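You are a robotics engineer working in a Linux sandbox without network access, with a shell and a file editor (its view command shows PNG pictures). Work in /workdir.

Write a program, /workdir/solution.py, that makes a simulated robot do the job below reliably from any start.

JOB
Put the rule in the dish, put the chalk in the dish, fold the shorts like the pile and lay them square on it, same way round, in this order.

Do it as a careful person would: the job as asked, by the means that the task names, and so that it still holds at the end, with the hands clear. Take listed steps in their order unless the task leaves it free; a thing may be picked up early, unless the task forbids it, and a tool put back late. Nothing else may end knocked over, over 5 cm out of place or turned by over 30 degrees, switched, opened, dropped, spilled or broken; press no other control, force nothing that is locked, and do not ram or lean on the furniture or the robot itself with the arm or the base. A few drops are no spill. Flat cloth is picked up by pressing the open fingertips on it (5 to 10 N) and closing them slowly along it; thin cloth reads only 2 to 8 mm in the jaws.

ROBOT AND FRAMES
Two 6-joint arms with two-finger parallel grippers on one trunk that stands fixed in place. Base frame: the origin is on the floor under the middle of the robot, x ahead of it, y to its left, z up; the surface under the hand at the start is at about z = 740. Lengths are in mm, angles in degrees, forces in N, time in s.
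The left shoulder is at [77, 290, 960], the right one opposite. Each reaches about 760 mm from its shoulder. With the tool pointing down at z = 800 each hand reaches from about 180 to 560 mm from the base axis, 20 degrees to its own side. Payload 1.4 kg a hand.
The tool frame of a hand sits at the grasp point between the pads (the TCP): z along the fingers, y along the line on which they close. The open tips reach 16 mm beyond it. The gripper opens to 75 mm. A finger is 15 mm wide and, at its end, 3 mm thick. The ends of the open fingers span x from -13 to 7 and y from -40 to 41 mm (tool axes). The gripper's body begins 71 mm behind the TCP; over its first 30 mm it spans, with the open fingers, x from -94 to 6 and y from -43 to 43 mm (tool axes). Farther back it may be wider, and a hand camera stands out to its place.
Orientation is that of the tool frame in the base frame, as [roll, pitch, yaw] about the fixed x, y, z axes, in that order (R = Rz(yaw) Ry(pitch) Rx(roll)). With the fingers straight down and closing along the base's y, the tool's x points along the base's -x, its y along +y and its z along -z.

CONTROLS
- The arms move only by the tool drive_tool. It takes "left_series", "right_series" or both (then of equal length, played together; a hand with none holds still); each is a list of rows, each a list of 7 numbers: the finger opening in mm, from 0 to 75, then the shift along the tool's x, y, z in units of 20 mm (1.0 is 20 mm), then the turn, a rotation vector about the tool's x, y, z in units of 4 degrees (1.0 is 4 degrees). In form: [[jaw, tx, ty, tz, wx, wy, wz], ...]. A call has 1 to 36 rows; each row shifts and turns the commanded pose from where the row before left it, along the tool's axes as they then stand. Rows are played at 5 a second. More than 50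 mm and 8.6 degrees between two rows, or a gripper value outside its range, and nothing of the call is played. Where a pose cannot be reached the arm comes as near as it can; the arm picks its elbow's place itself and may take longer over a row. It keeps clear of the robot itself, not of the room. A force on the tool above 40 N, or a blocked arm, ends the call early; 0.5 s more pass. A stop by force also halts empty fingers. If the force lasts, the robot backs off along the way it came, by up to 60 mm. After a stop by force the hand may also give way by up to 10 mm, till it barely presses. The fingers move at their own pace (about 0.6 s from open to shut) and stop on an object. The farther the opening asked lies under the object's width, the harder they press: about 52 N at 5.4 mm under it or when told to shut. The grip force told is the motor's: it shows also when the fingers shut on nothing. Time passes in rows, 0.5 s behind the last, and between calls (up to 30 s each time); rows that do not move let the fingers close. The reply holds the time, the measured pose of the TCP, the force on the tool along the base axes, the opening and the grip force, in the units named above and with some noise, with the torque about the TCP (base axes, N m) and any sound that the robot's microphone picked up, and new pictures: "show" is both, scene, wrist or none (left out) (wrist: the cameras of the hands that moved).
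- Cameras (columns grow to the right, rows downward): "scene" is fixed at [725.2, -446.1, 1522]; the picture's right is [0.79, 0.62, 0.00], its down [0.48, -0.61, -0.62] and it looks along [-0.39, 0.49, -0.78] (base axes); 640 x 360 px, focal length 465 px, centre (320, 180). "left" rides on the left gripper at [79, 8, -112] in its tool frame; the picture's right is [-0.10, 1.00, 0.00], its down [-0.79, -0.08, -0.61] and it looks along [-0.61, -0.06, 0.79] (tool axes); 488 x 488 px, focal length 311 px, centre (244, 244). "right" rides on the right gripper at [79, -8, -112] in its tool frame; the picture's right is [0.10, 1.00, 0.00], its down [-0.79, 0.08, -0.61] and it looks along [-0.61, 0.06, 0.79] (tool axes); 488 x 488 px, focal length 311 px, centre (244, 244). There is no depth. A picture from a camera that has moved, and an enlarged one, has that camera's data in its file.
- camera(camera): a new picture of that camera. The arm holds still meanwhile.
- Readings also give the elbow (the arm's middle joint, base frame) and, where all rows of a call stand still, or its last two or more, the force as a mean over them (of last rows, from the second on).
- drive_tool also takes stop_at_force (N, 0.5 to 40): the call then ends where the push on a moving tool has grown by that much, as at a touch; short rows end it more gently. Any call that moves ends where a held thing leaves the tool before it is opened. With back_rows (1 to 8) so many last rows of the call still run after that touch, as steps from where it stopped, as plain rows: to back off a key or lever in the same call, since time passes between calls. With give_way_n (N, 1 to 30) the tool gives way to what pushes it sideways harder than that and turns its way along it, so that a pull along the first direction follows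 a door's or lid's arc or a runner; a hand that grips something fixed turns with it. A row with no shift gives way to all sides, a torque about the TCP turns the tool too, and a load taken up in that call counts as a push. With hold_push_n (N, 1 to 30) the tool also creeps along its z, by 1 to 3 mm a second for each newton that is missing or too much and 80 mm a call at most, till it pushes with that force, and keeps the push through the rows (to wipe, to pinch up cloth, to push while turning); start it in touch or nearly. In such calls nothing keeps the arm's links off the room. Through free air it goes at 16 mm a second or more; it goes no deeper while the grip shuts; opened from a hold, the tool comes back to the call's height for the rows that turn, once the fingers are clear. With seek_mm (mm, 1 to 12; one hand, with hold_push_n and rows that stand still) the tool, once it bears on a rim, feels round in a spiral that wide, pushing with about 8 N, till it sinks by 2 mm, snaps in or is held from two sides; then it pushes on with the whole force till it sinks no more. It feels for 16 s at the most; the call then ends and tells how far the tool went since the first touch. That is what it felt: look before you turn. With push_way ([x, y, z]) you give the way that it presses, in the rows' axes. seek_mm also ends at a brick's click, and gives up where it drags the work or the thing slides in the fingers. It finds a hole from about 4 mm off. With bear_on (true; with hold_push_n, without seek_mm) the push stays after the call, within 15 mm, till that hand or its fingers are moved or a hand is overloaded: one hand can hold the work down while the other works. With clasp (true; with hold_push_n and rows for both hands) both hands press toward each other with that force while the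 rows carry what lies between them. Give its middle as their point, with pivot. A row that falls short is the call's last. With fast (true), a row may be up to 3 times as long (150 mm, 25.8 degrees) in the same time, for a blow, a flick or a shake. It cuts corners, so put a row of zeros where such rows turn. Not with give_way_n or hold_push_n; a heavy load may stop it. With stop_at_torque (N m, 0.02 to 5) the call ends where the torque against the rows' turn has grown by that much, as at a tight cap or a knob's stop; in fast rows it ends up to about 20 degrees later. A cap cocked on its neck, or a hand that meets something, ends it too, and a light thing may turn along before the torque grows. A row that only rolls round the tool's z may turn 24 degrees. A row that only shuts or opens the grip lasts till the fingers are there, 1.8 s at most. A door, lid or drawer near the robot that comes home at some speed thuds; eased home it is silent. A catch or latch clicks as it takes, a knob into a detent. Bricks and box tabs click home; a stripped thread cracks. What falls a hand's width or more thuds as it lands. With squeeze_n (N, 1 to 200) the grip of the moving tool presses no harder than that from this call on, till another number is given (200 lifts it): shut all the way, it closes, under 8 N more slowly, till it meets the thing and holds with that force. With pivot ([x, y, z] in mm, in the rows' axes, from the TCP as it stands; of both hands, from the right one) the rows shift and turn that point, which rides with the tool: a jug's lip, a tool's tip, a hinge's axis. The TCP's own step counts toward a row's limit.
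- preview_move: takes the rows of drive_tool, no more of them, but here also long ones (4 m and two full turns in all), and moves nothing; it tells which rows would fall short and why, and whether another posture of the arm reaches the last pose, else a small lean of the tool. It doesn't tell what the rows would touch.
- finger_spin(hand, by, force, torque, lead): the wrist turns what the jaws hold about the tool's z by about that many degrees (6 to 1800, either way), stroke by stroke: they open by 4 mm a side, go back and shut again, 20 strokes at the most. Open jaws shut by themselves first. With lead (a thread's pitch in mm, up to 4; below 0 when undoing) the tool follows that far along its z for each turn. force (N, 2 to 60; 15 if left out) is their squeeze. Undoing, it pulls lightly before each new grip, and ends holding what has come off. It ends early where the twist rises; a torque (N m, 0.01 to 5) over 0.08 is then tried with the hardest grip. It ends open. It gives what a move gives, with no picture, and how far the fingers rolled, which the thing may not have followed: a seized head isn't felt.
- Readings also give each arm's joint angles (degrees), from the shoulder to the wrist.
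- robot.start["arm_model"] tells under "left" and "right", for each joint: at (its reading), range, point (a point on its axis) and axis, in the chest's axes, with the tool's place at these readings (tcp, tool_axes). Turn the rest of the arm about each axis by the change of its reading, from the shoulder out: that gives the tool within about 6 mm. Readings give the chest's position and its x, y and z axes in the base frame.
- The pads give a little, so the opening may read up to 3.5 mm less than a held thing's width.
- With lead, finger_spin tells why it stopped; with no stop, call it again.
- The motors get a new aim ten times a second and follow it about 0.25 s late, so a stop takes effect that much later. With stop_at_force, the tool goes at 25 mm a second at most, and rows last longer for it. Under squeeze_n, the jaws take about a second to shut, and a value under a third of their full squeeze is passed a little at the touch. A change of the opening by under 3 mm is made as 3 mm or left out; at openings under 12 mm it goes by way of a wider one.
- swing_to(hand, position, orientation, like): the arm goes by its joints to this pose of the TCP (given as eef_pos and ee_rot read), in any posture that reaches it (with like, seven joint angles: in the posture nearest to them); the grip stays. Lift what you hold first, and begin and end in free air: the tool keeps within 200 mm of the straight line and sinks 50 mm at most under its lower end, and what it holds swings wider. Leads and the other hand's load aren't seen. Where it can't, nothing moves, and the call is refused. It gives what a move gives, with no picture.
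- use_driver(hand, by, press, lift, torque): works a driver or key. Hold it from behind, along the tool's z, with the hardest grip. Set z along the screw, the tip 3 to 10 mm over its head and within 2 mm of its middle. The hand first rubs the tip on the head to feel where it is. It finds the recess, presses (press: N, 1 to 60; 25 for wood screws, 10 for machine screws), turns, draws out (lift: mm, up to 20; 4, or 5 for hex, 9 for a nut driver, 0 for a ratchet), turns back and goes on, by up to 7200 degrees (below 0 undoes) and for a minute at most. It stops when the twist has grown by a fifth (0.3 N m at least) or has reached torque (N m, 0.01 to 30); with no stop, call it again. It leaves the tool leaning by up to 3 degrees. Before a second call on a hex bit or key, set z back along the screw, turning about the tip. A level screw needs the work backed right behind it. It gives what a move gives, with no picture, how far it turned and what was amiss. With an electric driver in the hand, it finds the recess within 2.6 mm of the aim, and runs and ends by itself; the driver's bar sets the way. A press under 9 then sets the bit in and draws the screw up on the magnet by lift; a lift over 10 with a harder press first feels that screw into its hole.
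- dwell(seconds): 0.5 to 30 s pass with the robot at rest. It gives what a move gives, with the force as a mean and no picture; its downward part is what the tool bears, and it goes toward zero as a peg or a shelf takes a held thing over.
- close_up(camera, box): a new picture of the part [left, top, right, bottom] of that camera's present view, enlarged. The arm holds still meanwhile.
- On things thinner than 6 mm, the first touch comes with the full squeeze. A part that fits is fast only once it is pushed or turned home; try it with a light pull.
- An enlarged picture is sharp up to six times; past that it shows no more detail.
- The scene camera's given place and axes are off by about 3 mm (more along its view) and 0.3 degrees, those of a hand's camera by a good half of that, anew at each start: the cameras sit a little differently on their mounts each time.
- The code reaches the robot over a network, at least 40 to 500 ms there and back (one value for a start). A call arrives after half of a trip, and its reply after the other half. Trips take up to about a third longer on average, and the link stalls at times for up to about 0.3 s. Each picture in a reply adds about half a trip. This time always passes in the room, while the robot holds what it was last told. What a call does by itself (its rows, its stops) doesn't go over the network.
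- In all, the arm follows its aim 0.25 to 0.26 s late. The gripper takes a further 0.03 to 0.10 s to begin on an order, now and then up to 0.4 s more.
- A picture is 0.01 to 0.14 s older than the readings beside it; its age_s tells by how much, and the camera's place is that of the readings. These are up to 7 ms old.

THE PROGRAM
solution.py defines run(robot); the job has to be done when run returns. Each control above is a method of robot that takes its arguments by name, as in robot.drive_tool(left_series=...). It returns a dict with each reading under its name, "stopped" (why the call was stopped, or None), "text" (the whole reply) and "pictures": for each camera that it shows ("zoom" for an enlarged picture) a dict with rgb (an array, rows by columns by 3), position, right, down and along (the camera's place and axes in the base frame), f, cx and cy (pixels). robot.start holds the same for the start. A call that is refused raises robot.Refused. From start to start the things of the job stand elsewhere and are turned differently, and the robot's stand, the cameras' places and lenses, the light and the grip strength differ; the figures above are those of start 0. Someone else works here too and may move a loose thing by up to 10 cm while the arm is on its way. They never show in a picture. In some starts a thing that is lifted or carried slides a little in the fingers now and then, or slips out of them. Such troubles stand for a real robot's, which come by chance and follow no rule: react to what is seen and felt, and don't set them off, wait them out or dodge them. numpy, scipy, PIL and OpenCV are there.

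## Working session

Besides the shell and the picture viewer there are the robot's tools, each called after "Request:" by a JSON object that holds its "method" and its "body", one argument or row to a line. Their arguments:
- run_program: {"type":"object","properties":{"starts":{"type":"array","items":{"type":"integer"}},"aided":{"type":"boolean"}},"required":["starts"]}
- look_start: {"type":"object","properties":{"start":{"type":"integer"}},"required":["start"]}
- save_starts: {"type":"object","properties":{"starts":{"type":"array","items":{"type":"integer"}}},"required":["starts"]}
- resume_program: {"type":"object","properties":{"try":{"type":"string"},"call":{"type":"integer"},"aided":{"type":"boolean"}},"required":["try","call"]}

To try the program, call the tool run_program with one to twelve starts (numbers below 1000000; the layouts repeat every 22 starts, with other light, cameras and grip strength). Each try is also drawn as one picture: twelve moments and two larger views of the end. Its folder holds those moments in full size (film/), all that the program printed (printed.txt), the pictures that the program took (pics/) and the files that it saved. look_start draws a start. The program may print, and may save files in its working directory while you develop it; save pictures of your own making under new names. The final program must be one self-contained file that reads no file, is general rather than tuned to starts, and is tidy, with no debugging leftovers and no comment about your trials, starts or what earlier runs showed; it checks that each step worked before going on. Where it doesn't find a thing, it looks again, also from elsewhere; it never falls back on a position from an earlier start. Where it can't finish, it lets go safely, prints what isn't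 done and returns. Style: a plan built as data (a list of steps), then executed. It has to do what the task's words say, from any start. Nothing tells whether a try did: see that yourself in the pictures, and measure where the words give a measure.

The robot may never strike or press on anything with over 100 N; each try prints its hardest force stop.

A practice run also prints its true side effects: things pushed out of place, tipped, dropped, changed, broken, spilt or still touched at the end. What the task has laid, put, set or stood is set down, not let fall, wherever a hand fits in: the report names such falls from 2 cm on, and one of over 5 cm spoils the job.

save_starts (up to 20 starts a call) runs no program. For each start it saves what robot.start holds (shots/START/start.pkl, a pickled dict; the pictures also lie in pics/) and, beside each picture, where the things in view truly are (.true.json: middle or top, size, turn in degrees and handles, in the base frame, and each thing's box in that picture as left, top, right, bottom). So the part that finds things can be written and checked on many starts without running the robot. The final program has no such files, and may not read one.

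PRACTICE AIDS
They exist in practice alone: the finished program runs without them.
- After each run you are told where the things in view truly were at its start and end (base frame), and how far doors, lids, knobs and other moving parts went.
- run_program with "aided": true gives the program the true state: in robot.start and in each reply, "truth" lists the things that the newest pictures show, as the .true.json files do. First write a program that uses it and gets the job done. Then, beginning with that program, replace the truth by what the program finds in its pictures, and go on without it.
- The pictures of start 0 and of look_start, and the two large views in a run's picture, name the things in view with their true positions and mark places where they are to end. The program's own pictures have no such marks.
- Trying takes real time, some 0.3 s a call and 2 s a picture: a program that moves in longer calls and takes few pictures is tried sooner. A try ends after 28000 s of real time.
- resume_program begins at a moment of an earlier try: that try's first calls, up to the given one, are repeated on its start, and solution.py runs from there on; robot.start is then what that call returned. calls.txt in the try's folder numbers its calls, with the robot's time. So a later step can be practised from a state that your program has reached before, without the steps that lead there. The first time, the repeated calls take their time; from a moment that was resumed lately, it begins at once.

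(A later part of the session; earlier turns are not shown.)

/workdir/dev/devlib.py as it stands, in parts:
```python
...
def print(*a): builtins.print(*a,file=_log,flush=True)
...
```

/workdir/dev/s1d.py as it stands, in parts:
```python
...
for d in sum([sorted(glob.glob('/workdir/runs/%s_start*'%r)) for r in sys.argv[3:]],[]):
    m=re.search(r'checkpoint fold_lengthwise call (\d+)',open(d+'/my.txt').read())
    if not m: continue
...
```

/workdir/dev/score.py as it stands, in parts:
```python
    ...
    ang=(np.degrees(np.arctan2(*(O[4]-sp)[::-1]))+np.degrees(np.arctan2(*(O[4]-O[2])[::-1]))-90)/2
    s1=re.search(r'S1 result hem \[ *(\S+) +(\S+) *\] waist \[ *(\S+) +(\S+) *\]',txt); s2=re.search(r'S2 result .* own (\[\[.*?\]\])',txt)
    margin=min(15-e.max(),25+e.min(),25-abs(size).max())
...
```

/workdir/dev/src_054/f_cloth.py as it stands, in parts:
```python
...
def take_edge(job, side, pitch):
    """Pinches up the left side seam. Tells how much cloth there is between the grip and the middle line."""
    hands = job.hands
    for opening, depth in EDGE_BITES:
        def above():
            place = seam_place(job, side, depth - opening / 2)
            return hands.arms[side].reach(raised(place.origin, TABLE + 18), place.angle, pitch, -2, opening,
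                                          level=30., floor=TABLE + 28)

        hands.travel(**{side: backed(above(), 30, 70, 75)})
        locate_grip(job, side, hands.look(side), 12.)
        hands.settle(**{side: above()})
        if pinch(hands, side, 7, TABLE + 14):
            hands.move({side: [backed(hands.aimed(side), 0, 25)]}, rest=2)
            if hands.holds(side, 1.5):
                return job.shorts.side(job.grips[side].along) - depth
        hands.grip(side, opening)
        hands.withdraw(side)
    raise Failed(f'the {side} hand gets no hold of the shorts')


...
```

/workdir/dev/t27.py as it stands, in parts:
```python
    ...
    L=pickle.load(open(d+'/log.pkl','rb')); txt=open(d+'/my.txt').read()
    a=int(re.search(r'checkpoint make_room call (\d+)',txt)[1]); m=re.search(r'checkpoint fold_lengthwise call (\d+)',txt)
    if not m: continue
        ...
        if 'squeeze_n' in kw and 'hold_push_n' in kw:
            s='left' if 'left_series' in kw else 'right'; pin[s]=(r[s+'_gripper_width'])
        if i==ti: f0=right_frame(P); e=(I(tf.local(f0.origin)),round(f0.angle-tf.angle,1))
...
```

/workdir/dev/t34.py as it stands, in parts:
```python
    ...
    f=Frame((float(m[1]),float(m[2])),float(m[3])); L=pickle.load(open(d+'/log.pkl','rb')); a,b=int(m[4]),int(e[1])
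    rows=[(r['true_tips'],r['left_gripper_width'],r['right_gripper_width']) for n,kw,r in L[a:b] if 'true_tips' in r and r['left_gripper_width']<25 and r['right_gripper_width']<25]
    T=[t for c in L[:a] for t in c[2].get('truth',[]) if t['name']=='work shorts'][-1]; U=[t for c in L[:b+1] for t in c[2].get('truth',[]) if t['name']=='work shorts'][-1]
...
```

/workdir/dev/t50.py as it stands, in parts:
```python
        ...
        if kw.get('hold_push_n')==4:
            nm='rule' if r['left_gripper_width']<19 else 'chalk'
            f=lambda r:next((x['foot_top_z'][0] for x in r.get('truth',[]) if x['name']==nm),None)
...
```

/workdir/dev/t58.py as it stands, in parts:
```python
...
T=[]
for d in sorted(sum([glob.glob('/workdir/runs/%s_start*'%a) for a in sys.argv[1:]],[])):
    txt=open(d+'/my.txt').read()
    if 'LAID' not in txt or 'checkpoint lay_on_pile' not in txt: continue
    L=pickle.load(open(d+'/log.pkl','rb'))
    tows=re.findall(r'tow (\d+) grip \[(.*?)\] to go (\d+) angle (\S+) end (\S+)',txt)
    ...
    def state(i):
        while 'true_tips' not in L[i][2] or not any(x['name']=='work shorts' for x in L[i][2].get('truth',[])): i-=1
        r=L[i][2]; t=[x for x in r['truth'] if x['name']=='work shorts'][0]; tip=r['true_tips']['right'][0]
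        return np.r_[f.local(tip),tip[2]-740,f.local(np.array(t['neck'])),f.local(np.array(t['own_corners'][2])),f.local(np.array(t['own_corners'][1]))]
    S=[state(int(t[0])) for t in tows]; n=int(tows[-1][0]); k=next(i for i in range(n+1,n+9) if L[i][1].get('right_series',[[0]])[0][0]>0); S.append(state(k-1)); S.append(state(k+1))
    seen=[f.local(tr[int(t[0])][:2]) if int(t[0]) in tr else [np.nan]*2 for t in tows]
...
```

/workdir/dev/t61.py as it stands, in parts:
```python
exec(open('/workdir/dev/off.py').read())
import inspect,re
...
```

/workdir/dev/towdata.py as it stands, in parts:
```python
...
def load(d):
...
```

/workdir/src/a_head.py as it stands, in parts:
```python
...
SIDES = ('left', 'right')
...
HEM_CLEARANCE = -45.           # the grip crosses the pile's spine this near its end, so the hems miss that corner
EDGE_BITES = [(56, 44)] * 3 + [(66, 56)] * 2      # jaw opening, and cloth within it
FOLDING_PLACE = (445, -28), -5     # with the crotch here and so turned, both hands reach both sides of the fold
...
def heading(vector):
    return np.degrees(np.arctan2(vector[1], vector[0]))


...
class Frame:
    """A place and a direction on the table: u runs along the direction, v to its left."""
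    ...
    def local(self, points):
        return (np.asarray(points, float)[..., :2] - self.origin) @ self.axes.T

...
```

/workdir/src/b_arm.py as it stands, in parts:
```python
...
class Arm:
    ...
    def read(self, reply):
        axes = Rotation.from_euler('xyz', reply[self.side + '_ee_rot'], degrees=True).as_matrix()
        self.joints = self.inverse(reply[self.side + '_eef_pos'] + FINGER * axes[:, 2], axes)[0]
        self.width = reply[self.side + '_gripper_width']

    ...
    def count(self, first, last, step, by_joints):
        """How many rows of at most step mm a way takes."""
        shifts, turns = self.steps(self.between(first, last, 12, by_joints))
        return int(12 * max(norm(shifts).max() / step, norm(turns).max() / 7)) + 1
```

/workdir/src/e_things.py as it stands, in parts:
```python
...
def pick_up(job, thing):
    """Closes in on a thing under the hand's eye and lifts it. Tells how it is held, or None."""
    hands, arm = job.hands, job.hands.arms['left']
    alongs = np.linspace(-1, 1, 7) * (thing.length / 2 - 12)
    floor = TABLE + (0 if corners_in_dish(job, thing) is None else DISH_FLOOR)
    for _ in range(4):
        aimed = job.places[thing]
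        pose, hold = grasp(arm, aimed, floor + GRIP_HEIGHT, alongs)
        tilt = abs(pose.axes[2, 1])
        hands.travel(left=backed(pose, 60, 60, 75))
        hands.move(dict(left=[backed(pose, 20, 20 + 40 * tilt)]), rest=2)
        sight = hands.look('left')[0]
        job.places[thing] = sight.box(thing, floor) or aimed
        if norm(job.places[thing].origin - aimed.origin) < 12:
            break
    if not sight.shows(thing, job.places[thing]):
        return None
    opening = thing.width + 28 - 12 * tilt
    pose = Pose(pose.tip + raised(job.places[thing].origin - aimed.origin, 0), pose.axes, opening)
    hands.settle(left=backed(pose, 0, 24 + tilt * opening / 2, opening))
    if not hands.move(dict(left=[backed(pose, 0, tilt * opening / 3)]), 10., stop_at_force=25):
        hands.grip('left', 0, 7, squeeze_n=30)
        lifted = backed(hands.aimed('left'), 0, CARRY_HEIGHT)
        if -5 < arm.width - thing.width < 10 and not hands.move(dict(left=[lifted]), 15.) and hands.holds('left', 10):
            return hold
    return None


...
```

View /workdir/view/s.png

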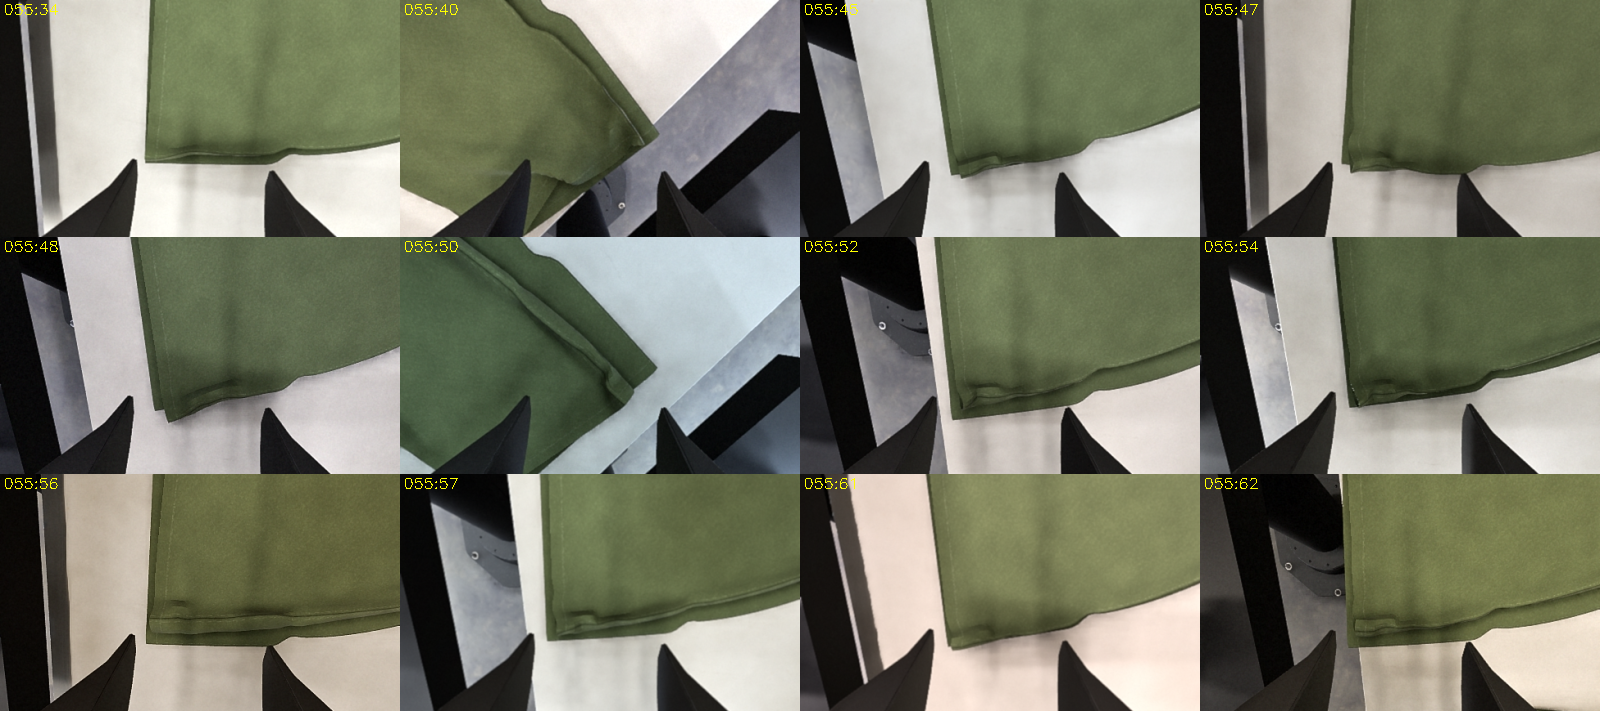

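```bash
cd /workdir && cat > dev/t62.py <<'EOF'
exec(open('/workdir/dev/off.py').read())
import glob,re
for d in sys.argv[1:]:
    d='/workdir/runs/'+d.replace(':','_start')
    txt=open(d+'/my.txt').read()
    f=np.array(re.search(r'\nfold_lengthwise F\((.*?)\)',txt)[1].split(),float); f=Frame(f[:2],f[2])
    a=int(re.search(r'checkpoint make_room call (\d+)',txt)[1]); b=int(re.search(r'checkpoint fold_lengthwise call (\d+)',txt)[1]); L=pickle.load(open(d+'/log.pkl','rb'))
    print(d[-12:])
    k=[i for i in range(a,b) if L[i][1].get('squeeze_n')]
    for i in k+list(range(k[-1]+2,b-2)):
        n,kw,r=L[i]
        if 'true_tips' not in r: continue
        t=[x for x in r.get('truth',[]) if x['name']=='work shorts']
        s=f"{i} {''.join(k[0] for k in kw if 'series' in k):2} {'push' if 'hold_push_n' in kw else '    '} "
        for side in SIDES:
            p,q=r['true_tips'][side]; s+=f"{np.r_[f.local(p),p[2]-740].round().astype(int)} w{r[side+'_gripper_width']:.0f} | "
        if t: P=np.array(t[0]['own_corners']); s+=str(np.c_[f.local(P),P[:,2]-740].round().astype(int).tolist())+str(t[0]['top_z']-740)
        print(s)
EOF
python3 dev/t62.py 055:50 055:56 055:52 055:45
```

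```text
/055_start50
127 l  push [-136   98    1] w12 | [-131 -594  248] w75 | [[-176, 128, 1], [-202, -500, 5], [273, -391, 5], [285, 2, 10]]21.0
137 r  push [-131  103   19] w10 | [221   6   1] w4 | [[-161, 138, 7], [-195, -474, 4], [288, -370, 5], [287, 24, 9]]35.0
139 lr      [-114  163  245] w10 | [222 105 142] w4 | [[-121, 199, 216], [-183, -316, 4], [293, -193, 5], [277, 142, 138]]257.0
140 lr      [-132 -144  154] w10 | [ 226 -105   95] w4 | [[-142, -112, 118], [-183, -316, 4], [293, -193, 5], [280, -64, 88]]163.0
144 lr      [-132 -251   17] w10 | [ 229 -162    7] w4 | [[-152, -214, 13], [-177, -321, 2], [303, -201, 5], [279, -127, 34]]39.0
145 lr      [-131 -252   17] w10 | [ 232 -164    8] w4 | [[-151, -215, 14], [-175, -323, 3], [304, -202, 5], [284, -133, 35]]39.0
146 lr      [-136 -250   15] w10 | [ 228 -166   10] w4 | [[-154, -216, 18], [-177, -322, 3], [301, -205, 5], [280, -134, 34]]39.0
147 lr      [-139 -250   16] w10 | [ 225 -167   12] w4 | [[-157, -216, 20], [-180, -321, 3], [300, -207, 5], [277, -134, 33]]39.0
148 lr      [-141 -251   30] w30 | [ 228 -167   27] w30 | [[-178, -257, 32], [-179, -321, 3], [300, -205, 5], [293, -179, 31]]37.0
149 lr      [-145 -330   60] w30 | [ 230 -246   55] w30 | [[-177, -256, 33], [-179, -321, 3], [300, -205, 5], [293, -182, 30]]37.0
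150 lr      [-143 -282  161] w30 | [ 192 -226  167] w30 | [[-177, -256, 33], [-179, -321, 3], [300, -205, 5], [293, -182, 30]]37.0
/055_start56
143 l  push [-196  -30    1] w12 | [-172 -596  236] w75 | [[-229, 5, 1], [-293, -606, 2], [195, -533, 5], [221, -141, 10]]20.0
151 r  push [-192  -25   20] w11 | [ 146 -135   -2] w4 | [[-226, 12, 17], [-283, -602, 4], [203, -519, 5], [222, -125, 8]]35.0
153 lr      [-110  157  243] w11 | [219  88 156] w4 | [[-147, 189, 222], [-179, -321, 4], [301, -203, 5], [277, 125, 163]]258.0
154 lr      [-145 -150  155] w11 | [ 211 -127  103] w4 | [[-182, -118, 131], [-177, -316, 4], [302, -196, 5], [271, -85, 110]]167.0
158 lr      [-134 -257   19] w11 | [ 226 -163    9] w4 | [[-163, -233, 14], [-176, -318, 2], [303, -196, 5], [293, -144, 36]]40.0
159 lr      [-133 -258   19] w11 | [ 228 -165   10] w4 | [[-162, -233, 13], [-174, -319, 2], [304, -196, 5], [296, -151, 39]]42.0
160 lr      [-135 -255   18] w11 | [ 229 -166   13] w4 | [[-165, -233, 11], [-174, -319, 2], [305, -196, 5], [297, -150, 39]]43.0
161 lr      [-136 -252   17] w11 | [ 229 -166   15] w4 | [[-165, -232, 9], [-174, -319, 2], [304, -196, 5], [297, -150, 40]]43.0
162 lr      [-140 -251   27] w30 | [ 235 -164   28] w30 | [[-168, -233, 14], [-174, -319, 2], [304, -196, 5], [294, -174, 46]]46.0
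163 lr      [-140 -251   27] w30 | [ 231 -166   28] w30 | [[-168, -234, 15], [-174, -319, 2], [304, -196, 5], [294, -177, 46]]46.0
164 lr      [-143 -330   57] w30 | [ 233 -247   60] w30 | [[-165, -283, 26], [-174, -320, 2], [304, -196, 4], [298, -199, 28]]36.0
165 lr      [-141 -282  158] w30 | [ 196 -229  171] w30 | [[-165, -283, 26], [-174, -320, 2], [304, -196, 4], [298, -199, 28]]36.0
/055_start52
112 l  push [-64 130   3] w4 | [-169 -559  239] w75 | [[-83, 163, 10], [-180, -461, 5], [300, -387, 5], [341, 5, 10]]24.0
120 r  push [-55 136  18] w4 | [282  23   2] w3 | [[-77, 170, 20], [-172, -435, 5], [313, -357, 8], [348, 28, 10]]37.0
122 lr      [-86 197 240] w4 | [234 113 136] w3 | [[-106, 223, 217], [-181, -315, 5], [289, -191, 9], [296, 109, 129]]251.0
123 lr      [-129 -109  154] w4 | [ 219 -106   88] w3 | [[-144, -87, 124], [-181, -314, 5], [289, -190, 9], [282, -120, 72]]159.0
127 lr      [-124 -250   19] w4 | [ 226 -170    5] w3 | [[-140, -221, 17], [-175, -320, 3], [305, -212, 7], [283, -190, 29]]29.0
128 lr      [-123 -250   19] w4 | [ 230 -175    5] w3 | [[-139, -222, 17], [-174, -320, 3], [308, -218, 7], [287, -194, 30]]30.0
129 lr      [-131 -249   15] w4 | [ 223 -174    9] w3 | [[-150, -222, 16], [-179, -318, 3], [302, -221, 8], [279, -196, 32]]32.0
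130 lr      [-137 -250   16] w4 | [ 217 -172   10] w3 | [[-156, -222, 16], [-186, -319, 3], [296, -222, 8], [272, -198, 33]]33.0
131 lr      [-151 -251   28] w30 | [ 217 -169   21] w30 | [[-171, -229, 27], [-186, -319, 4], [295, -219, 7], [275, -197, 28]]35.0
132 lr      [-145 -250   30] w30 | [ 219 -169   25] w30 | [[-167, -232, 30], [-186, -319, 4], [295, -219, 7], [276, -197, 26]]35.0
133 lr      [-141 -252   34] w30 | [ 220 -170   26] w30 | [[-165, -232, 30], [-186, -319, 4], [295, -219, 7], [276, -198, 25]]36.0
134 lr      [-142 -330   59] w30 | [ 222 -250   57] w30 | [[-163, -301, 26], [-186, -319, 3], [295, -219, 7], [283, -201, 20]]27.0
135 lr      [-143 -282  160] w30 | [ 182 -247  170] w30 | [[-163, -301, 26], [-186, -319, 3], [295, -219, 7], [283, -201, 20]]27.0
/055_start45
121 l  push [-147   52    1] w4 | [-194 -588  240] w75 | [[-184, 59, 1], [-259, -538, 5], [223, -466, 5], [266, -75, 10]]29.0
129 r  push [-142   57   17] w4 | [197 -64   1] w4 | [[-174, 75, 12], [-248, -513, 4], [240, -441, 5], [265, -49, 8]]37.0
131 lr      [-110  164  241] w4 | [217  82 154] w4 | [[-136, 174, 215], [-179, -318, 4], [300, -197, 5], [270, 124, 162]]251.0
132 lr      [-160 -140  153] w4 | [ 204 -129   99] w4 | [[-184, -134, 125], [-179, -318, 4], [300, -195, 5], [245, -76, 94]]163.0
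136 lr      [-134 -254   17] w4 | [ 227 -162    8] w4 | [[-163, -244, 8], [-177, -317, 3], [303, -200, 5], [291, -142, 19]]32.0
137 lr      [-133 -255   17] w4 | [ 229 -165    9] w4 | [[-162, -245, 8], [-176, -317, 3], [304, -202, 5], [296, -152, 22]]32.0
138 lr      [-135 -253   15] w4 | [ 230 -165   11] w4 | [[-164, -245, 8], [-176, -317, 3], [304, -203, 5], [295, -152, 22]]30.0
139 lr      [-136 -251   17] w4 | [ 228 -166   13] w4 | [[-166, -243, 9], [-177, -316, 3], [304, -203, 5], [294, -151, 22]]31.0
140 lr      [-143 -251   28] w30 | [ 231 -166   28] w30 | [[-170, -250, 12], [-176, -316, 2], [304, -200, 5], [286, -165, 49]]49.0
141 lr      [-142 -250   29] w30 | [ 228 -166   28] w30 | [[-171, -250, 11], [-176, -316, 2], [304, -200, 5], [286, -165, 49]]49.0
142 lr      [-145 -332   59] w30 | [ 230 -243   60] w30 | [[-159, -316, 21], [-176, -317, 2], [304, -200, 4], [288, -213, 24]]26.0
143 lr      [-145 -282  162] w30 | [ 195 -228  170] w30 | [[-159, -316, 21], [-176, -317, 2], [304, -200, 4], [288, -213, 25]]27.0
```

```bash
cd /workdir && cat > dev/t63.py <<'EOF'
exec(open('/workdir/dev/off.py').read())
import glob,re
R=[]
for d in sorted(sum([glob.glob('/workdir/runs/%s_start*'%a) for a in sys.argv[1:]],[])):
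    txt=open(d+'/my.txt').read()
    s1=re.search(r'S1 result hem \[ *(\S+) +(\S+) *\] waist \[ *(\S+) +(\S+) *\]',txt)
    if not s1: continue
    a=int(re.search(r'checkpoint make_room call (\d+)',txt)[1]); b=int(re.search(r'checkpoint fold_lengthwise call (\d+)',txt)[1]); L=pickle.load(open(d+'/log.pkl','rb'))
    kl=[i for i in range(a,b) if L[i][1].get('squeeze_n') and 'left_series' in L[i][1]]; kr=[i for i in range(a,b) if L[i][1].get('squeeze_n') and 'right_series' in L[i][1]]
    i=kl[-1]; tr=lambda j:[x for x in L[j][2]['truth'] if x['name']=='work shorts'][0]
    j=i-1
    while 'hold_push_n' in L[j][1]: j-=1
    P=np.array(tr(j)['own_corners']); f=Frame(P[0,:2],heading(P[0]-P[1])-90)
    tip=lambda j:np.r_[f.local(L[j][2]['true_tips']['left'][0]),L[j][2]['true_tips']['left'][0][2]-740]
    A=Rotation.from_euler('xyz',L[i-1][2]['left_ee_rot'],degrees=True).as_matrix(); e=Rotation.from_matrix(A@np.diag([-1.,1,-1])).as_euler('ZXY',degrees=True)
    c=lambda j:np.r_[f.local(np.array(tr(j)['own_corners'][0])),tr(j)['own_corners'][0][2]-740]
    R.append((L[i][2]['left_gripper_width'],d[-12:].replace('_start',':').strip('s/'),len(kl),len(kr),'wr %.0f'%L[kr[-1]][2]['right_gripper_width'],'open %.0f'%L[i-1][2]['left_gripper_width'],'tip',tip(i-1).round().astype(int),'->',tip(i).round().astype(int),'ypr',np.round([e[0]-f.angle,-e[2],e[1]]).astype(int),'corner',c(i-1).round().astype(int),c(i).round().astype(int),'S1',[round(float(x)) for x in s1.groups()]))
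for r in sorted(R,key=lambda r:r[0]): print(*r)
EOF
python3 dev/t63.py 049 050 054 055
```

```text
2.7 054:9 1 1 wr 4 open 56 tip [ 53 -21  -1] -> [ 53 -32   2] ypr [-2 -6  0] corner [0 0 6] [31 -3  1] S1 [24, 9, -3, 12]
2.9 049:15 1 1 wr 4 open 56 tip [ 56 -21  -1] -> [ 56 -31   2] ypr [ 4 -7 -3] corner [-1 -1  6] [29 -1  1] S1 [13, 18, -17, 2]
3.1 049:40 1 1 wr 4 open 55 tip [ 51 -27   2] -> [ 48 -35   3] ypr [-3 -6  0] corner [ 0 -1  5] [29 -5  1] S1 [18, 20, -12, 15]
3.4 050:12 1 1 wr 4 open 57 tip [ 50 -27  -2] -> [ 49 -36  -1] ypr [-3 -2 -4] corner [ 0 -1  5] [16  2  8] S1 [3, 33, -10, -17]
3.4 050:19 1 1 wr 5 open 57 tip [ 59 -22   1] -> [ 59 -32   1] ypr [ 0 -9  0] corner [-1  0  5] [16  3  4] S1 [20, -18, -14, -12]
3.6 054:17 1 1 wr 4 open 56 tip [ 53 -27  -1] -> [ 52 -38   0] ypr [-2 -5 -5] corner [ 0 -1  6] [17  2  2] S1 [18, -16, -7, -4]
3.7 050:40 1 1 wr 4 open 56 tip [ 50 -27   1] -> [ 47 -35   2] ypr [-3 -6  0] corner [0 0 5] [26 -4  2] S1 [13, 20, -14, 16]
3.7 055:40 1 1 wr 6 open 56 tip [ 49 -26   2] -> [ 47 -35   3] ypr [-3 -6  0] corner [0 0 5] [ 13 -20  17] S1 [12, 29, -14, 27]
3.8 054:19 1 1 wr 4 open 56 tip [ 57 -21   1] -> [ 57 -31   2] ypr [ 1 -9  0] corner [-1 -1  6] [32 -3 11] S1 [15, 9, -6, -6]
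3.8 054:39 1 1 wr 4 open 56 tip [ 54 -25  -1] -> [ 53 -36   0] ypr [-2 -5 -5] corner [ 0 -1  6] [30 -2  1] S1 [24, -6, -13, -24]
3.8 055:54 1 1 wr 5 open 57 tip [ 54 -21   0] -> [ 55 -30   1] ypr [ 0 -5 -2] corner [0 0 6] [34 -3 10] S1 [20, 5, -5, 5]
3.9 054:34 1 1 wr 5 open 55 tip [ 44 -23   2] -> [ 43 -33   2] ypr [-2 -2 -4] corner [0 0 6] [ 22 -10  13] S1 [13, 11, -11, -1]
4.0 049:17 1 1 wr 4 open 56 tip [ 50 -26  -1] -> [ 50 -36   0] ypr [-2 -5 -5] corner [-1 -1  6] [29 -2  2] S1 [17, 4, -17, -12]
4.0 049:20 1 1 wr 5 open 56 tip [ 52 -24   1] -> [ 53 -33   1] ypr [ 1 -4 -4] corner [0 0 6] [31  0  3] S1 [14, 14, -10, 10]
4.0 054:2 1 1 wr 4 open 56 tip [ 54 -20   0] -> [ 53 -31   2] ypr [-2 -5 -2] corner [0 0 6] [27 -3  2] S1 [16, 10, -6, 7]
4.0 054:20 1 1 wr 5 open 56 tip [ 52 -24   1] -> [ 52 -34   2] ypr [ 1 -4 -4] corner [ 0 -1  6] [ 20 -12  12] S1 [10, 31, -9, 26]
4.0 055:52 1 1 wr 3 open 56 tip [ 56 -24   2] -> [ 56 -33   3] ypr [-2 -7 -1] corner [0 0 6] [33 -2 10] S1 [23, 19, -12, 18]
4.1 054:40 1 1 wr 4 open 56 tip [ 50 -27   1] -> [ 48 -35   2] ypr [-3 -6  0] corner [ 0 -1  5] [ 13 -14   3] S1 [12, 18, -11, 11]
4.1 055:47 1 1 wr 5 open 56 tip [ 49 -25   0] -> [ 49 -35   1] ypr [-4 -4 -4] corner [-1 -1  6] [28 -3  3] S1 [20, -5, -14, -16]
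4.2 055:45 1 1 wr 4 open 57 tip [ 49 -24   0] -> [ 49 -34   1] ypr [ 0 -4 -6] corner [ 0 -1  6] [ 12 -31   1] S1 [17, 1, -15, -14]
4.3 050:20 1 1 wr 4 open 56 tip [ 53 -25   1] -> [ 54 -36   2] ypr [ 1 -4 -4] corner [0 0 5] [ 14 -34   1] S1 [16, 15, -6, 15]
4.3 055:61 1 1 wr 4 open 56 tip [ 57 -24   2] -> [ 57 -36   3] ypr [-3 -5 -5] corner [-1 -1  5] [ 12 -36   1] S1 [10, 2, -8, -6]
4.5 049:0 1 1 wr 4 open 57 tip [ 57 -22   1] -> [ 56 -30   2] ypr [ 2 -6 -2] corner [0 0 4] [11 -8 19] S1 [11, 8, -17, 0]
4.5 055:57 1 1 wr 6 open 56 tip [ 54 -25  -3] -> [ 54 -35  -2] ypr [-4 -2 -3] corner [ 0 -1  5] [37 -2  1] S1 [19, 13, -14, 16]
4.6 049:19 1 1 wr 4 open 56 tip [ 59 -20   1] -> [ 61 -30   2] ypr [ 0 -9  0] corner [ 0 -1  5] [16 -7  8] S1 [12, 9, -14, -16]
4.8 049:5 1 1 wr 4 open 56 tip [ 62 -23   0] -> [ 62 -33   2] ypr [-6 -7  1] corner [0 0 6] [28 -2  1] S1 [11, 29, -15, 8]
4.8 050:0 1 1 wr 4 open 57 tip [ 57 -22   1] -> [ 56 -29   1] ypr [ 0 -6 -2] corner [ 0 -1  5] [14  0 15] S1 [9, 15, -16, 7]
5.5 054:8 1 1 wr 3 open 56 tip [ 55 -21   1] -> [ 53 -30   3] ypr [-2 -7 -1] corner [ 1 -1  6] [27  0  1] S1 [13, 43, -10, 26]
5.5 055:34 1 1 wr 5 open 55 tip [ 46 -24   1] -> [ 47 -32   2] ypr [-2 -3 -4] corner [0 0 5] [19  3  8] S1 [5, 8, -9, -10]
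6.7 055:62 1 1 wr 5 open 56 tip [ 51 -25   1] -> [ 49 -33   2] ypr [-2 -6  0] corner [1 0 5] [  8 -30   1] S1 [15, 24, -11, 18]
7.2 050:2 1 1 wr 4 open 56 tip [ 54 -21   0] -> [ 54 -30   1] ypr [-2 -5 -2] corner [0 0 6] [28  0  1] S1 [16, 11, -14, 2]
7.2 054:43 1 1 wr 4 open 56 tip [ 57 -20   0] -> [ 57 -28   2] ypr [ 2 -5 -4] corner [0 0 6] [28  0  1] S1 [25, 6, -5, 13]
7.5 049:9 1 1 wr 6 open 56 tip [ 51 -21  -1] -> [ 51 -29   1] ypr [-2 -6  0] corner [0 0 6] [26  0  1] S1 [15, -2, -7, -5]
7.5 050:15 1 1 wr 4 open 56 tip [ 58 -20  -1] -> [ 57 -29   1] ypr [ 4 -7 -3] corner [-1 -1  6] [19  0  3] S1 [7, 24, -6, 18]
7.8 049:7 1 1 wr 4 open 57 tip [ 53 -19   0] -> [ 53 -28   1] ypr [-1 -3 -5] corner [ 1 -1  4] [21  0  2] S1 [12, 21, -5, 22]
7.8 050:21 1 1 wr 5 open 56 tip [ 53 -20   0] -> [ 52 -29   2] ypr [ 2 -5 -4] corner [0 0 6] [26 -5 12] S1 [24, 6, -6, 6]
7.8 050:9 1 1 wr 5 open 56 tip [ 51 -21   0] -> [ 51 -30   1] ypr [-2 -6  0] corner [0 0 6] [26 -2  1] S1 [24, 0, -4, 3]
8.1 050:7 1 1 wr 4 open 57 tip [ 52 -21   0] -> [ 51 -29   1] ypr [-2 -3 -4] corner [0 0 5] [15  3  7] S1 [12, 12, 0, 23]
8.2 049:21 1 1 wr 4 open 56 tip [ 54 -20   0] -> [ 53 -29   1] ypr [ 2 -5 -4] corner [0 0 6] [26  0  1] S1 [18, 5, -10, 2]
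8.2 050:5 1 1 wr 4 open 55 tip [ 61 -22   0] -> [ 61 -31   1] ypr [-6 -7  1] corner [0 0 6] [16  3  2] S1 [1, 24, -19, 7]
8.8 054:21 1 1 wr 4 open 56 tip [ 54 -21   0] -> [ 52 -30   1] ypr [ 2 -5 -4] corner [ 0 -1  6] [23 -8 12] S1 [22, 4, -10, -1]
10.6 055:48 1 1 wr 6 open 56 tip [ 57 -28  -3] -> [ 56 -37  -1] ypr [-3 -3 -4] corner [-1 -1  5] [11 -1  2] S1 [20, -15, -20, -19]
10.9 049:12 1 1 wr 4 open 57 tip [ 49 -26  -2] -> [ 49 -34  -1] ypr [ 0 -1 -5] corner [0 0 3] [16  3  2] S1 [21, -17, -15, -20]
11.6 050:17 1 1 wr 4 open 56 tip [ 51 -27  -1] -> [ 51 -37   0] ypr [-2 -5 -5] corner [-1 -1  6] [12 -6  1] S1 [6, 63, -5, -8]
12.0 049:2 1 1 wr 4 open 56 tip [ 55 -23   0] -> [ 54 -32   1] ypr [-1 -5 -2] corner [0 0 5] [12 -5  1] S1 [19, -14, -6, -1]
12.3 055:50 1 1 wr 4 open 57 tip [ 53 -26   0] -> [ 53 -34   1] ypr [-2 -4 -3] corner [0 0 6] [11 -5  1] S1 [2, 65, -6, 23]
12.5 055:56 1 1 wr 4 open 56 tip [ 49 -27   1] -> [ 48 -37   1] ypr [-3 -2 -5] corner [ 0 -1  5] [13 -5  1] S1 [9, 37, -6, -3]
12.6 054:12 1 1 wr 4 open 57 tip [ 50 -29  -3] -> [ 49 -37  -2] ypr [-2 -2 -4] corner [-1 -1  5] [12 -5  1] S1 [10, 54, -1, -4]
```

```bash
cd /workdir && python3 - <<'EOF'
def sub(f,a,b):
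    s=open(f).read(); assert s.count(a)==1,(f,a); open(f,'w').write(s.replace(a,b))
sub('src/a_head.py','EDGE_BITES = [(56, 44)] * 3 + [(66, 56)] * 2      # jaw opening, and cloth within it','EDGE_BITE = dict(left=41, right=44)      # cloth between the open fingers; more of it rolls up as they close')
sub('src/f_cloth.py','''    for opening, depth in EDGE_BITES:
        def above():''','''    for more in (0, 0, 0, 11, 11):
        opening, depth = 56 + more, EDGE_BITE[side] + more

        def above():''')
EOF
dev/mk.sh dev/e27.py
```

```text
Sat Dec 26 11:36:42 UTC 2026
```

Request:
{"method": "run_program", "body": {
  "starts": [12,56,50,48,17,43,7,9,55,58,60,63],
  "aided": true
}}

```text
start 12: the program ran to its end; ended at 445 s after 294 calls; force stops 0; side effects: none; picture: runs/056_start12/film.png
truly, at the start (base frame, mm): rule middle [494.0, 162.0, 751.0], turned -37.0 degrees; crew dish top [257.0, 96.0, 744.0], turned -90.0 degrees; chalk middle [501.0, 13.0, 751.0], turned 19.0 degrees; work shorts middle [418.0, -310.0, 743.0], its own corners (two of the hem, then the upper outer ends) [[209.0, 27.0, 746.0], [153.0, -605.0, 746.0], [641.0, -529.0, 747.0], [675.0, -137.0, 751.0]], the middle of its top edge [659.0, -331.0, 742.0], 100% lying open; dish middle [257.0, 96.0, 754.0], turned -90.0 degrees
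truly, at the end (base frame, mm): rule middle [270.0, 72.0, 755.0], turned 0.0 degrees; crew dish top [257.0, 96.0, 744.0], turned -90.0 degrees; chalk middle [275.0, 124.0, 755.0], turned 0.0 degrees; work shorts middle [412.0, -786.0, 781.0], its own corners (two of the hem, then the upper outer ends) [[440.0, -948.0, 773.0], [452.0, -970.0, 780.0], [554.0, -862.0, 774.0], [542.0, -883.0, 786.0]], the middle of its top edge [585.0, -690.0, 786.0], 31% lying open; folded shorts middle [424.0, -818.0, 764.0], turned -107.0 degrees; folded shorts middle [416.0, -802.0, 748.0], turned -110.0 degrees; dish middle [257.0, 96.0, 754.0], turned -90.0 degrees

start 56: the program ran to its end; ended at 545 s after 299 calls; force stops 0; side effects: none; picture: runs/056_start56/film.png
truly, at the start (base frame, mm): rule middle [494.0, 162.0, 751.0], turned -37.0 degrees; crew dish top [257.0, 96.0, 744.0], turned -90.0 degrees; chalk middle [501.0, 13.0, 751.0], turned 19.0 degrees; work shorts middle [418.0, -310.0, 743.0], its own corners (two of the hem, then the upper outer ends) [[209.0, 27.0, 746.0], [153.0, -605.0, 746.0], [641.0, -529.0, 747.0], [675.0, -137.0, 751.0]], the middle of its top edge [659.0, -331.0, 742.0], 100% lying open; dish middle [257.0, 96.0, 754.0], turned -90.0 degrees
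truly, at the end (base frame, mm): rule middle [274.0, 71.0, 755.0], turned 0.0 degrees; crew dish top [257.0, 96.0, 744.0], turned -90.0 degrees; chalk middle [279.0, 122.0, 755.0], turned 1.0 degrees; work shorts middle [414.0, -784.0, 781.0], its own corners (two of the hem, then the upper outer ends) [[427.0, -965.0, 774.0], [449.0, -968.0, 778.0], [553.0, -861.0, 774.0], [542.0, -877.0, 791.0]], the middle of its top edge [587.0, -686.0, 787.0], 31% lying open; folded shorts middle [425.0, -818.0, 764.0], turned -108.0 degrees; folded shorts middle [417.0, -802.0, 748.0], turned -110.0 degrees; dish middle [257.0, 96.0, 754.0], turned -90.0 degrees

start 50: the program ran to its end; ended at 461 s after 264 calls; force stops 0; side effects: none; picture: runs/056_start50/film.png
truly, at the start (base frame, mm): rule middle [520.0, 220.0, 751.0], turned -138.0 degrees; crew dish top [286.0, 237.0, 744.0], turned -90.0 degrees; chalk middle [699.0, 60.0, 751.0], turned -175.0 degrees; work shorts middle [468.0, -210.0, 743.0], its own corners (two of the hem, then the upper outer ends) [[259.0, 127.0, 746.0], [203.0, -505.0, 746.0], [691.0, -429.0, 747.0], [725.0, -37.0, 751.0]], the middle of its top edge [709.0, -231.0, 742.0], 100% lying open; dish middle [286.0, 237.0, 754.0], turned -90.0 degrees
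truly, at the end (base frame, mm): rule middle [288.0, 218.0, 755.0], turned -179.0 degrees; crew dish top [287.0, 237.0, 744.0], turned -90.0 degrees; chalk middle [293.0, 261.0, 755.0], turned -179.0 degrees; work shorts middle [437.0, -708.0, 782.0], its own corners (two of the hem, then the upper outer ends) [[493.0, -860.0, 773.0], [502.0, -887.0, 771.0], [584.0, -780.0, 775.0], [570.0, -780.0, 800.0]], the middle of its top edge [598.0, -593.0, 793.0], 30% lying open; dish middle [287.0, 237.0, 754.0], turned -90.0 degrees; folded shorts middle [446.0, -730.0, 764.0], turned -95.0 degrees; folded shorts middle [427.0, -723.0, 748.0], turned -98.0 degrees

start 48: the program ran to its end; ended at 426 s after 269 calls; force stops 0; side effects: none; picture: runs/056_start48/film.png
truly, at the start (base frame, mm): rule middle [508.0, 259.0, 751.0], turned -159.0 degrees; crew dish top [315.0, 178.0, 744.0], turned -119.0 degrees; chalk middle [603.0, 122.0, 751.0], turned -26.0 degrees; work shorts middle [468.0, -260.0, 743.0], its own corners (two of the hem, then the upper outer ends) [[259.0, 77.0, 746.0], [203.0, -555.0, 746.0], [691.0, -479.0, 747.0], [725.0, -87.0, 751.0]], the middle of its top edge [709.0, -281.0, 742.0], 100% lying open; dish middle [315.0, 178.0, 754.0], turned -119.0 degrees
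truly, at the end (base frame, mm): rule middle [308.0, 155.0, 755.0], turned 151.0 degrees; crew dish top [315.0, 178.0, 744.0], turned -119.0 degrees; chalk middle [332.0, 198.0, 755.0], turned -30.0 degrees; work shorts middle [415.0, -758.0, 783.0], its own corners (two of the hem, then the upper outer ends) [[474.0, -923.0, 774.0], [491.0, -931.0, 784.0], [565.0, -804.0, 775.0], [553.0, -816.0, 796.0]], the middle of its top edge [557.0, -623.0, 780.0], 29% lying open; folded shorts middle [429.0, -788.0, 764.0], turned -95.0 degrees; dish middle [315.0, 178.0, 754.0], turned -119.0 degrees; folded shorts middle [410.0, -781.0, 748.0], turned -98.0 degrees

start 17: the program ran to its end; ended at 433 s after 260 calls; force stops 0; side effects: none; picture: runs/056_start17/film.png
truly, at the start (base frame, mm): rule middle [414.0, 109.0, 751.0], turned -93.0 degrees; crew dish top [276.0, 115.0, 744.0], turned -97.0 degrees; chalk middle [483.0, 79.0, 751.0], turned -121.0 degrees; work shorts middle [418.0, -310.0, 743.0], its own corners (two of the hem, then the upper outer ends) [[209.0, 27.0, 746.0], [153.0, -605.0, 746.0], [641.0, -528.0, 747.0], [675.0, -137.0, 751.0]], the middle of its top edge [659.0, -331.0, 742.0], 100% lying open; dish middle [276.0, 115.0, 754.0], turned -97.0 degrees
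truly, at the end (base frame, mm): rule middle [272.0, 94.0, 755.0], turned -7.0 degrees; crew dish top [276.0, 115.0, 744.0], turned -97.0 degrees; chalk middle [280.0, 139.0, 755.0], turned 174.0 degrees; work shorts middle [334.0, -780.0, 781.0], its own corners (two of the hem, then the upper outer ends) [[385.0, -950.0, 774.0], [401.0, -954.0, 779.0], [485.0, -832.0, 775.0], [478.0, -844.0, 796.0]], the middle of its top edge [487.0, -651.0, 792.0], 31% lying open; folded shorts middle [354.0, -804.0, 764.0], turned -93.0 degrees; folded shorts middle [333.0, -800.0, 748.0], turned -96.0 degrees; dish middle [276.0, 115.0, 754.0], turned -97.0 degrees

start 43: the program ran to its end; ended at 427 s after 256 calls; force stops 0; side effects: none; picture: runs/056_start43/film.png
truly, at the start (base frame, mm): rule middle [522.0, 95.0, 751.0], turned 63.0 degrees; crew dish top [313.0, 167.0, 744.0], turned -86.0 degrees; chalk middle [537.0, 212.0, 751.0], turned -61.0 degrees; work shorts middle [468.0, -260.0, 743.0], its own corners (two of the hem, then the upper outer ends) [[259.0, 77.0, 746.0], [203.0, -555.0, 746.0], [691.0, -479.0, 747.0], [725.0, -87.0, 751.0]], the middle of its top edge [709.0, -281.0, 742.0], 100% lying open; dish middle [313.0, 167.0, 754.0], turned -86.0 degrees
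truly, at the end (base frame, mm): rule middle [311.0, 146.0, 755.0], turned 4.0 degrees; crew dish top [313.0, 167.0, 744.0], turned -86.0 degrees; chalk middle [311.0, 194.0, 755.0], turned 3.0 degrees; work shorts middle [447.0, -771.0, 782.0], its own corners (two of the hem, then the upper outer ends) [[516.0, -914.0, 773.0], [532.0, -948.0, 768.0], [604.0, -825.0, 776.0], [594.0, -819.0, 796.0]], the middle of its top edge [592.0, -631.0, 783.0], 31% lying open; folded shorts middle [460.0, -787.0, 764.0], turned -85.0 degrees; folded shorts middle [442.0, -787.0, 748.0], turned -88.0 degrees; dish middle [313.0, 167.0, 754.0], turned -86.0 degrees

start 7: the program ran to its end; ended at 502 s after 281 calls; force stops 0; side effects: none; picture: runs/056_start7/film.png
truly, at the start (base frame, mm): rule middle [422.0, 62.0, 751.0], turned -83.0 degrees; crew dish top [242.0, 111.0, 744.0], turned -93.0 degrees; chalk middle [566.0, 84.0, 751.0], turned 22.0 degrees; work shorts middle [418.0, -310.0, 743.0], its own corners (two of the hem, then the upper outer ends) [[209.0, 27.0, 746.0], [153.0, -605.0, 746.0], [641.0, -529.0, 747.0], [675.0, -137.0, 751.0]], the middle of its top edge [659.0, -331.0, 742.0], 100% lying open; dish middle [242.0, 111.0, 754.0], turned -93.0 degrees
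truly, at the end (base frame, mm): rule middle [253.0, 90.0, 755.0], turned -3.0 degrees; crew dish top [242.0, 111.0, 744.0], turned -93.0 degrees; chalk middle [270.0, 136.0, 755.0], turned -2.0 degrees; work shorts middle [451.0, -806.0, 782.0], its own corners (two of the hem, then the upper outer ends) [[517.0, -971.0, 773.0], [534.0, -981.0, 782.0], [605.0, -846.0, 774.0], [598.0, -847.0, 797.0]], the middle of its top edge [582.0, -656.0, 787.0], 30% lying open; folded shorts middle [457.0, -823.0, 764.0], turned -87.0 degrees; folded shorts middle [438.0, -825.0, 748.0], turned -90.0 degrees; dish middle [242.0, 111.0, 754.0], turned -93.0 degrees

start 9: the program ran to its end; ended at 417 s after 265 calls; force stops 0; side effects: none; picture: runs/056_start9/film.png
truly, at the start (base frame, mm): rule middle [462.0, 168.0, 751.0], turned -143.0 degrees; crew dish top [298.0, 225.0, 744.0], turned -97.0 degrees; chalk middle [536.0, 282.0, 751.0], turned 98.0 degrees; work shorts middle [468.0, -210.0, 743.0], its own corners (two of the hem, then the upper outer ends) [[259.0, 127.0, 746.0], [203.0, -505.0, 746.0], [691.0, -429.0, 747.0], [725.0, -37.0, 751.0]], the middle of its top edge [709.0, -231.0, 742.0], 100% lying open; dish middle [298.0, 225.0, 754.0], turned -97.0 degrees
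truly, at the end (base frame, mm): rule middle [296.0, 202.0, 755.0], turned 173.0 degrees; crew dish top [298.0, 225.0, 744.0], turned -97.0 degrees; chalk middle [298.0, 248.0, 755.0], turned 172.0 degrees; work shorts middle [482.0, -723.0, 782.0], its own corners (two of the hem, then the upper outer ends) [[565.0, -879.0, 774.0], [582.0, -883.0, 778.0], [641.0, -753.0, 775.0], [633.0, -765.0, 795.0]], the middle of its top edge [613.0, -573.0, 791.0], 31% lying open; dish middle [298.0, 225.0, 754.0], turned -97.0 degrees; folded shorts middle [497.0, -740.0, 764.0], turned -84.0 degrees; folded shorts middle [479.0, -740.0, 748.0], turned -86.0 degrees

start 55: the program ran to its end; ended at 415 s after 265 calls; force stops 0; side effects: none; picture: runs/056_start55/film.png
truly, at the start (base frame, mm): rule middle [431.0, 55.0, 751.0], turned -59.0 degrees; crew dish top [268.0, 128.0, 744.0], turned -81.0 degrees; chalk middle [546.0, 156.0, 751.0], turned 177.0 degrees; work shorts middle [418.0, -310.0, 743.0], its own corners (two of the hem, then the upper outer ends) [[209.0, 27.0, 746.0], [153.0, -605.0, 746.0], [641.0, -528.0, 747.0], [675.0, -137.0, 751.0]], the middle of its top edge [659.0, -331.0, 742.0], 100% lying open; dish middle [268.0, 128.0, 754.0], turned -81.0 degrees
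truly, at the end (base frame, mm): rule middle [270.0, 105.0, 755.0], turned 8.0 degrees; crew dish top [268.0, 128.0, 744.0], turned -81.0 degrees; chalk middle [271.0, 153.0, 755.0], turned -172.0 degrees; work shorts middle [365.0, -812.0, 782.0], its own corners (two of the hem, then the upper outer ends) [[440.0, -949.0, 773.0], [460.0, -977.0, 766.0], [527.0, -860.0, 776.0], [518.0, -849.0, 796.0]], the middle of its top edge [504.0, -665.0, 780.0], 31% lying open; folded shorts middle [383.0, -818.0, 764.0], turned -83.0 degrees; folded shorts middle [365.0, -818.0, 748.0], turned -86.0 degrees; dish middle [268.0, 128.0, 754.0], turned -81.0 degrees

start 58: the program ran to its end; ended at 454 s after 290 calls; force stops 0; side effects: none; picture: runs/056_start58/film.png
truly, at the start (base frame, mm): rule middle [547.0, 47.0, 751.0], turned -101.0 degrees; crew dish top [254.0, 108.0, 744.0], turned -85.0 degrees; chalk middle [479.0, 39.0, 751.0], turned -127.0 degrees; work shorts middle [418.0, -310.0, 743.0], its own corners (two of the hem, then the upper outer ends) [[209.0, 27.0, 746.0], [153.0, -605.0, 746.0], [641.0, -529.0, 747.0], [675.0, -137.0, 751.0]], the middle of its top edge [659.0, -331.0, 742.0], 100% lying open; dish middle [254.0, 108.0, 754.0], turned -85.0 degrees
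truly, at the end (base frame, mm): rule middle [265.0, 89.0, 755.0], turned -174.0 degrees; crew dish top [254.0, 108.0, 744.0], turned -85.0 degrees; chalk middle [263.0, 133.0, 755.0], turned -175.0 degrees; work shorts middle [425.0, -793.0, 781.0], its own corners (two of the hem, then the upper outer ends) [[484.0, -961.0, 773.0], [502.0, -961.0, 785.0], [579.0, -848.0, 774.0], [573.0, -864.0, 789.0]], the middle of its top edge [581.0, -669.0, 792.0], 31% lying open; folded shorts middle [448.0, -824.0, 764.0], turned -95.0 degrees; folded shorts middle [429.0, -818.0, 748.0], turned -98.0 degrees; dish middle [254.0, 108.0, 754.0], turned -85.0 degrees

start 60: the program ran to its end; ended at 463 s after 251 calls; force stops 0; side effects: none; picture: runs/056_start60/film.png
truly, at the start (base frame, mm): rule middle [488.0, 181.0, 751.0], turned 59.0 degrees; crew dish top [339.0, 175.0, 744.0], turned -100.0 degrees; chalk middle [604.0, 141.0, 751.0], turned 16.0 degrees; work shorts middle [468.0, -260.0, 743.0], its own corners (two of the hem, then the upper outer ends) [[259.0, 77.0, 746.0], [203.0, -555.0, 746.0], [691.0, -479.0, 747.0], [725.0, -87.0, 751.0]], the middle of its top edge [709.0, -281.0, 742.0], 100% lying open; dish middle [339.0, 175.0, 754.0], turned -100.0 degrees
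truly, at the end (base frame, mm): rule middle [335.0, 156.0, 755.0], turned -9.0 degrees; crew dish top [340.0, 174.0, 744.0], turned -100.0 degrees; chalk middle [340.0, 198.0, 755.0], turned -10.0 degrees; work shorts middle [439.0, -747.0, 782.0], its own corners (two of the hem, then the upper outer ends) [[511.0, -905.0, 773.0], [516.0, -923.0, 771.0], [591.0, -809.0, 776.0], [572.0, -813.0, 801.0]], the middle of its top edge [595.0, -630.0, 792.0], 31% lying open; dish middle [340.0, 174.0, 754.0], turned -100.0 degrees; folded shorts middle [438.0, -764.0, 748.0], turned -99.0 degrees

start 63: the program ran to its end; ended at 691 s after 352 calls; force stops 0; side effects: none; picture: runs/056_start63/film.png
truly, at the start (base frame, mm): rule middle [486.0, 111.0, 751.0], turned -120.0 degrees; crew dish top [245.0, 120.0, 744.0], turned -95.0 degrees; chalk middle [622.0, 16.0, 751.0], turned 125.0 degrees; work shorts middle [418.0, -310.0, 743.0], its own corners (two of the hem, then the upper outer ends) [[209.0, 27.0, 746.0], [153.0, -605.0, 746.0], [641.0, -529.0, 747.0], [675.0, -137.0, 751.0]], the middle of its top edge [659.0, -331.0, 742.0], 100% lying open; dish middle [245.0, 120.0, 754.0], turned -95.0 degrees
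truly, at the end (base frame, mm): rule middle [255.0, 102.0, 755.0], turned 175.0 degrees; crew dish top [245.0, 120.0, 744.0], turned -95.0 degrees; chalk middle [266.0, 145.0, 755.0], turned 174.0 degrees; work shorts middle [375.0, -789.0, 782.0], its own corners (two of the hem, then the upper outer ends) [[444.0, -930.0, 773.0], [453.0, -965.0, 768.0], [529.0, -848.0, 776.0], [520.0, -841.0, 795.0]], the middle of its top edge [526.0, -653.0, 782.0], 31% lying open; folded shorts middle [392.0, -803.0, 764.0], turned -88.0 degrees; folded shorts middle [373.0, -806.0, 748.0], turned -91.0 degrees; dish middle [245.0, 120.0, 754.0], turned -95.0 degrees
```

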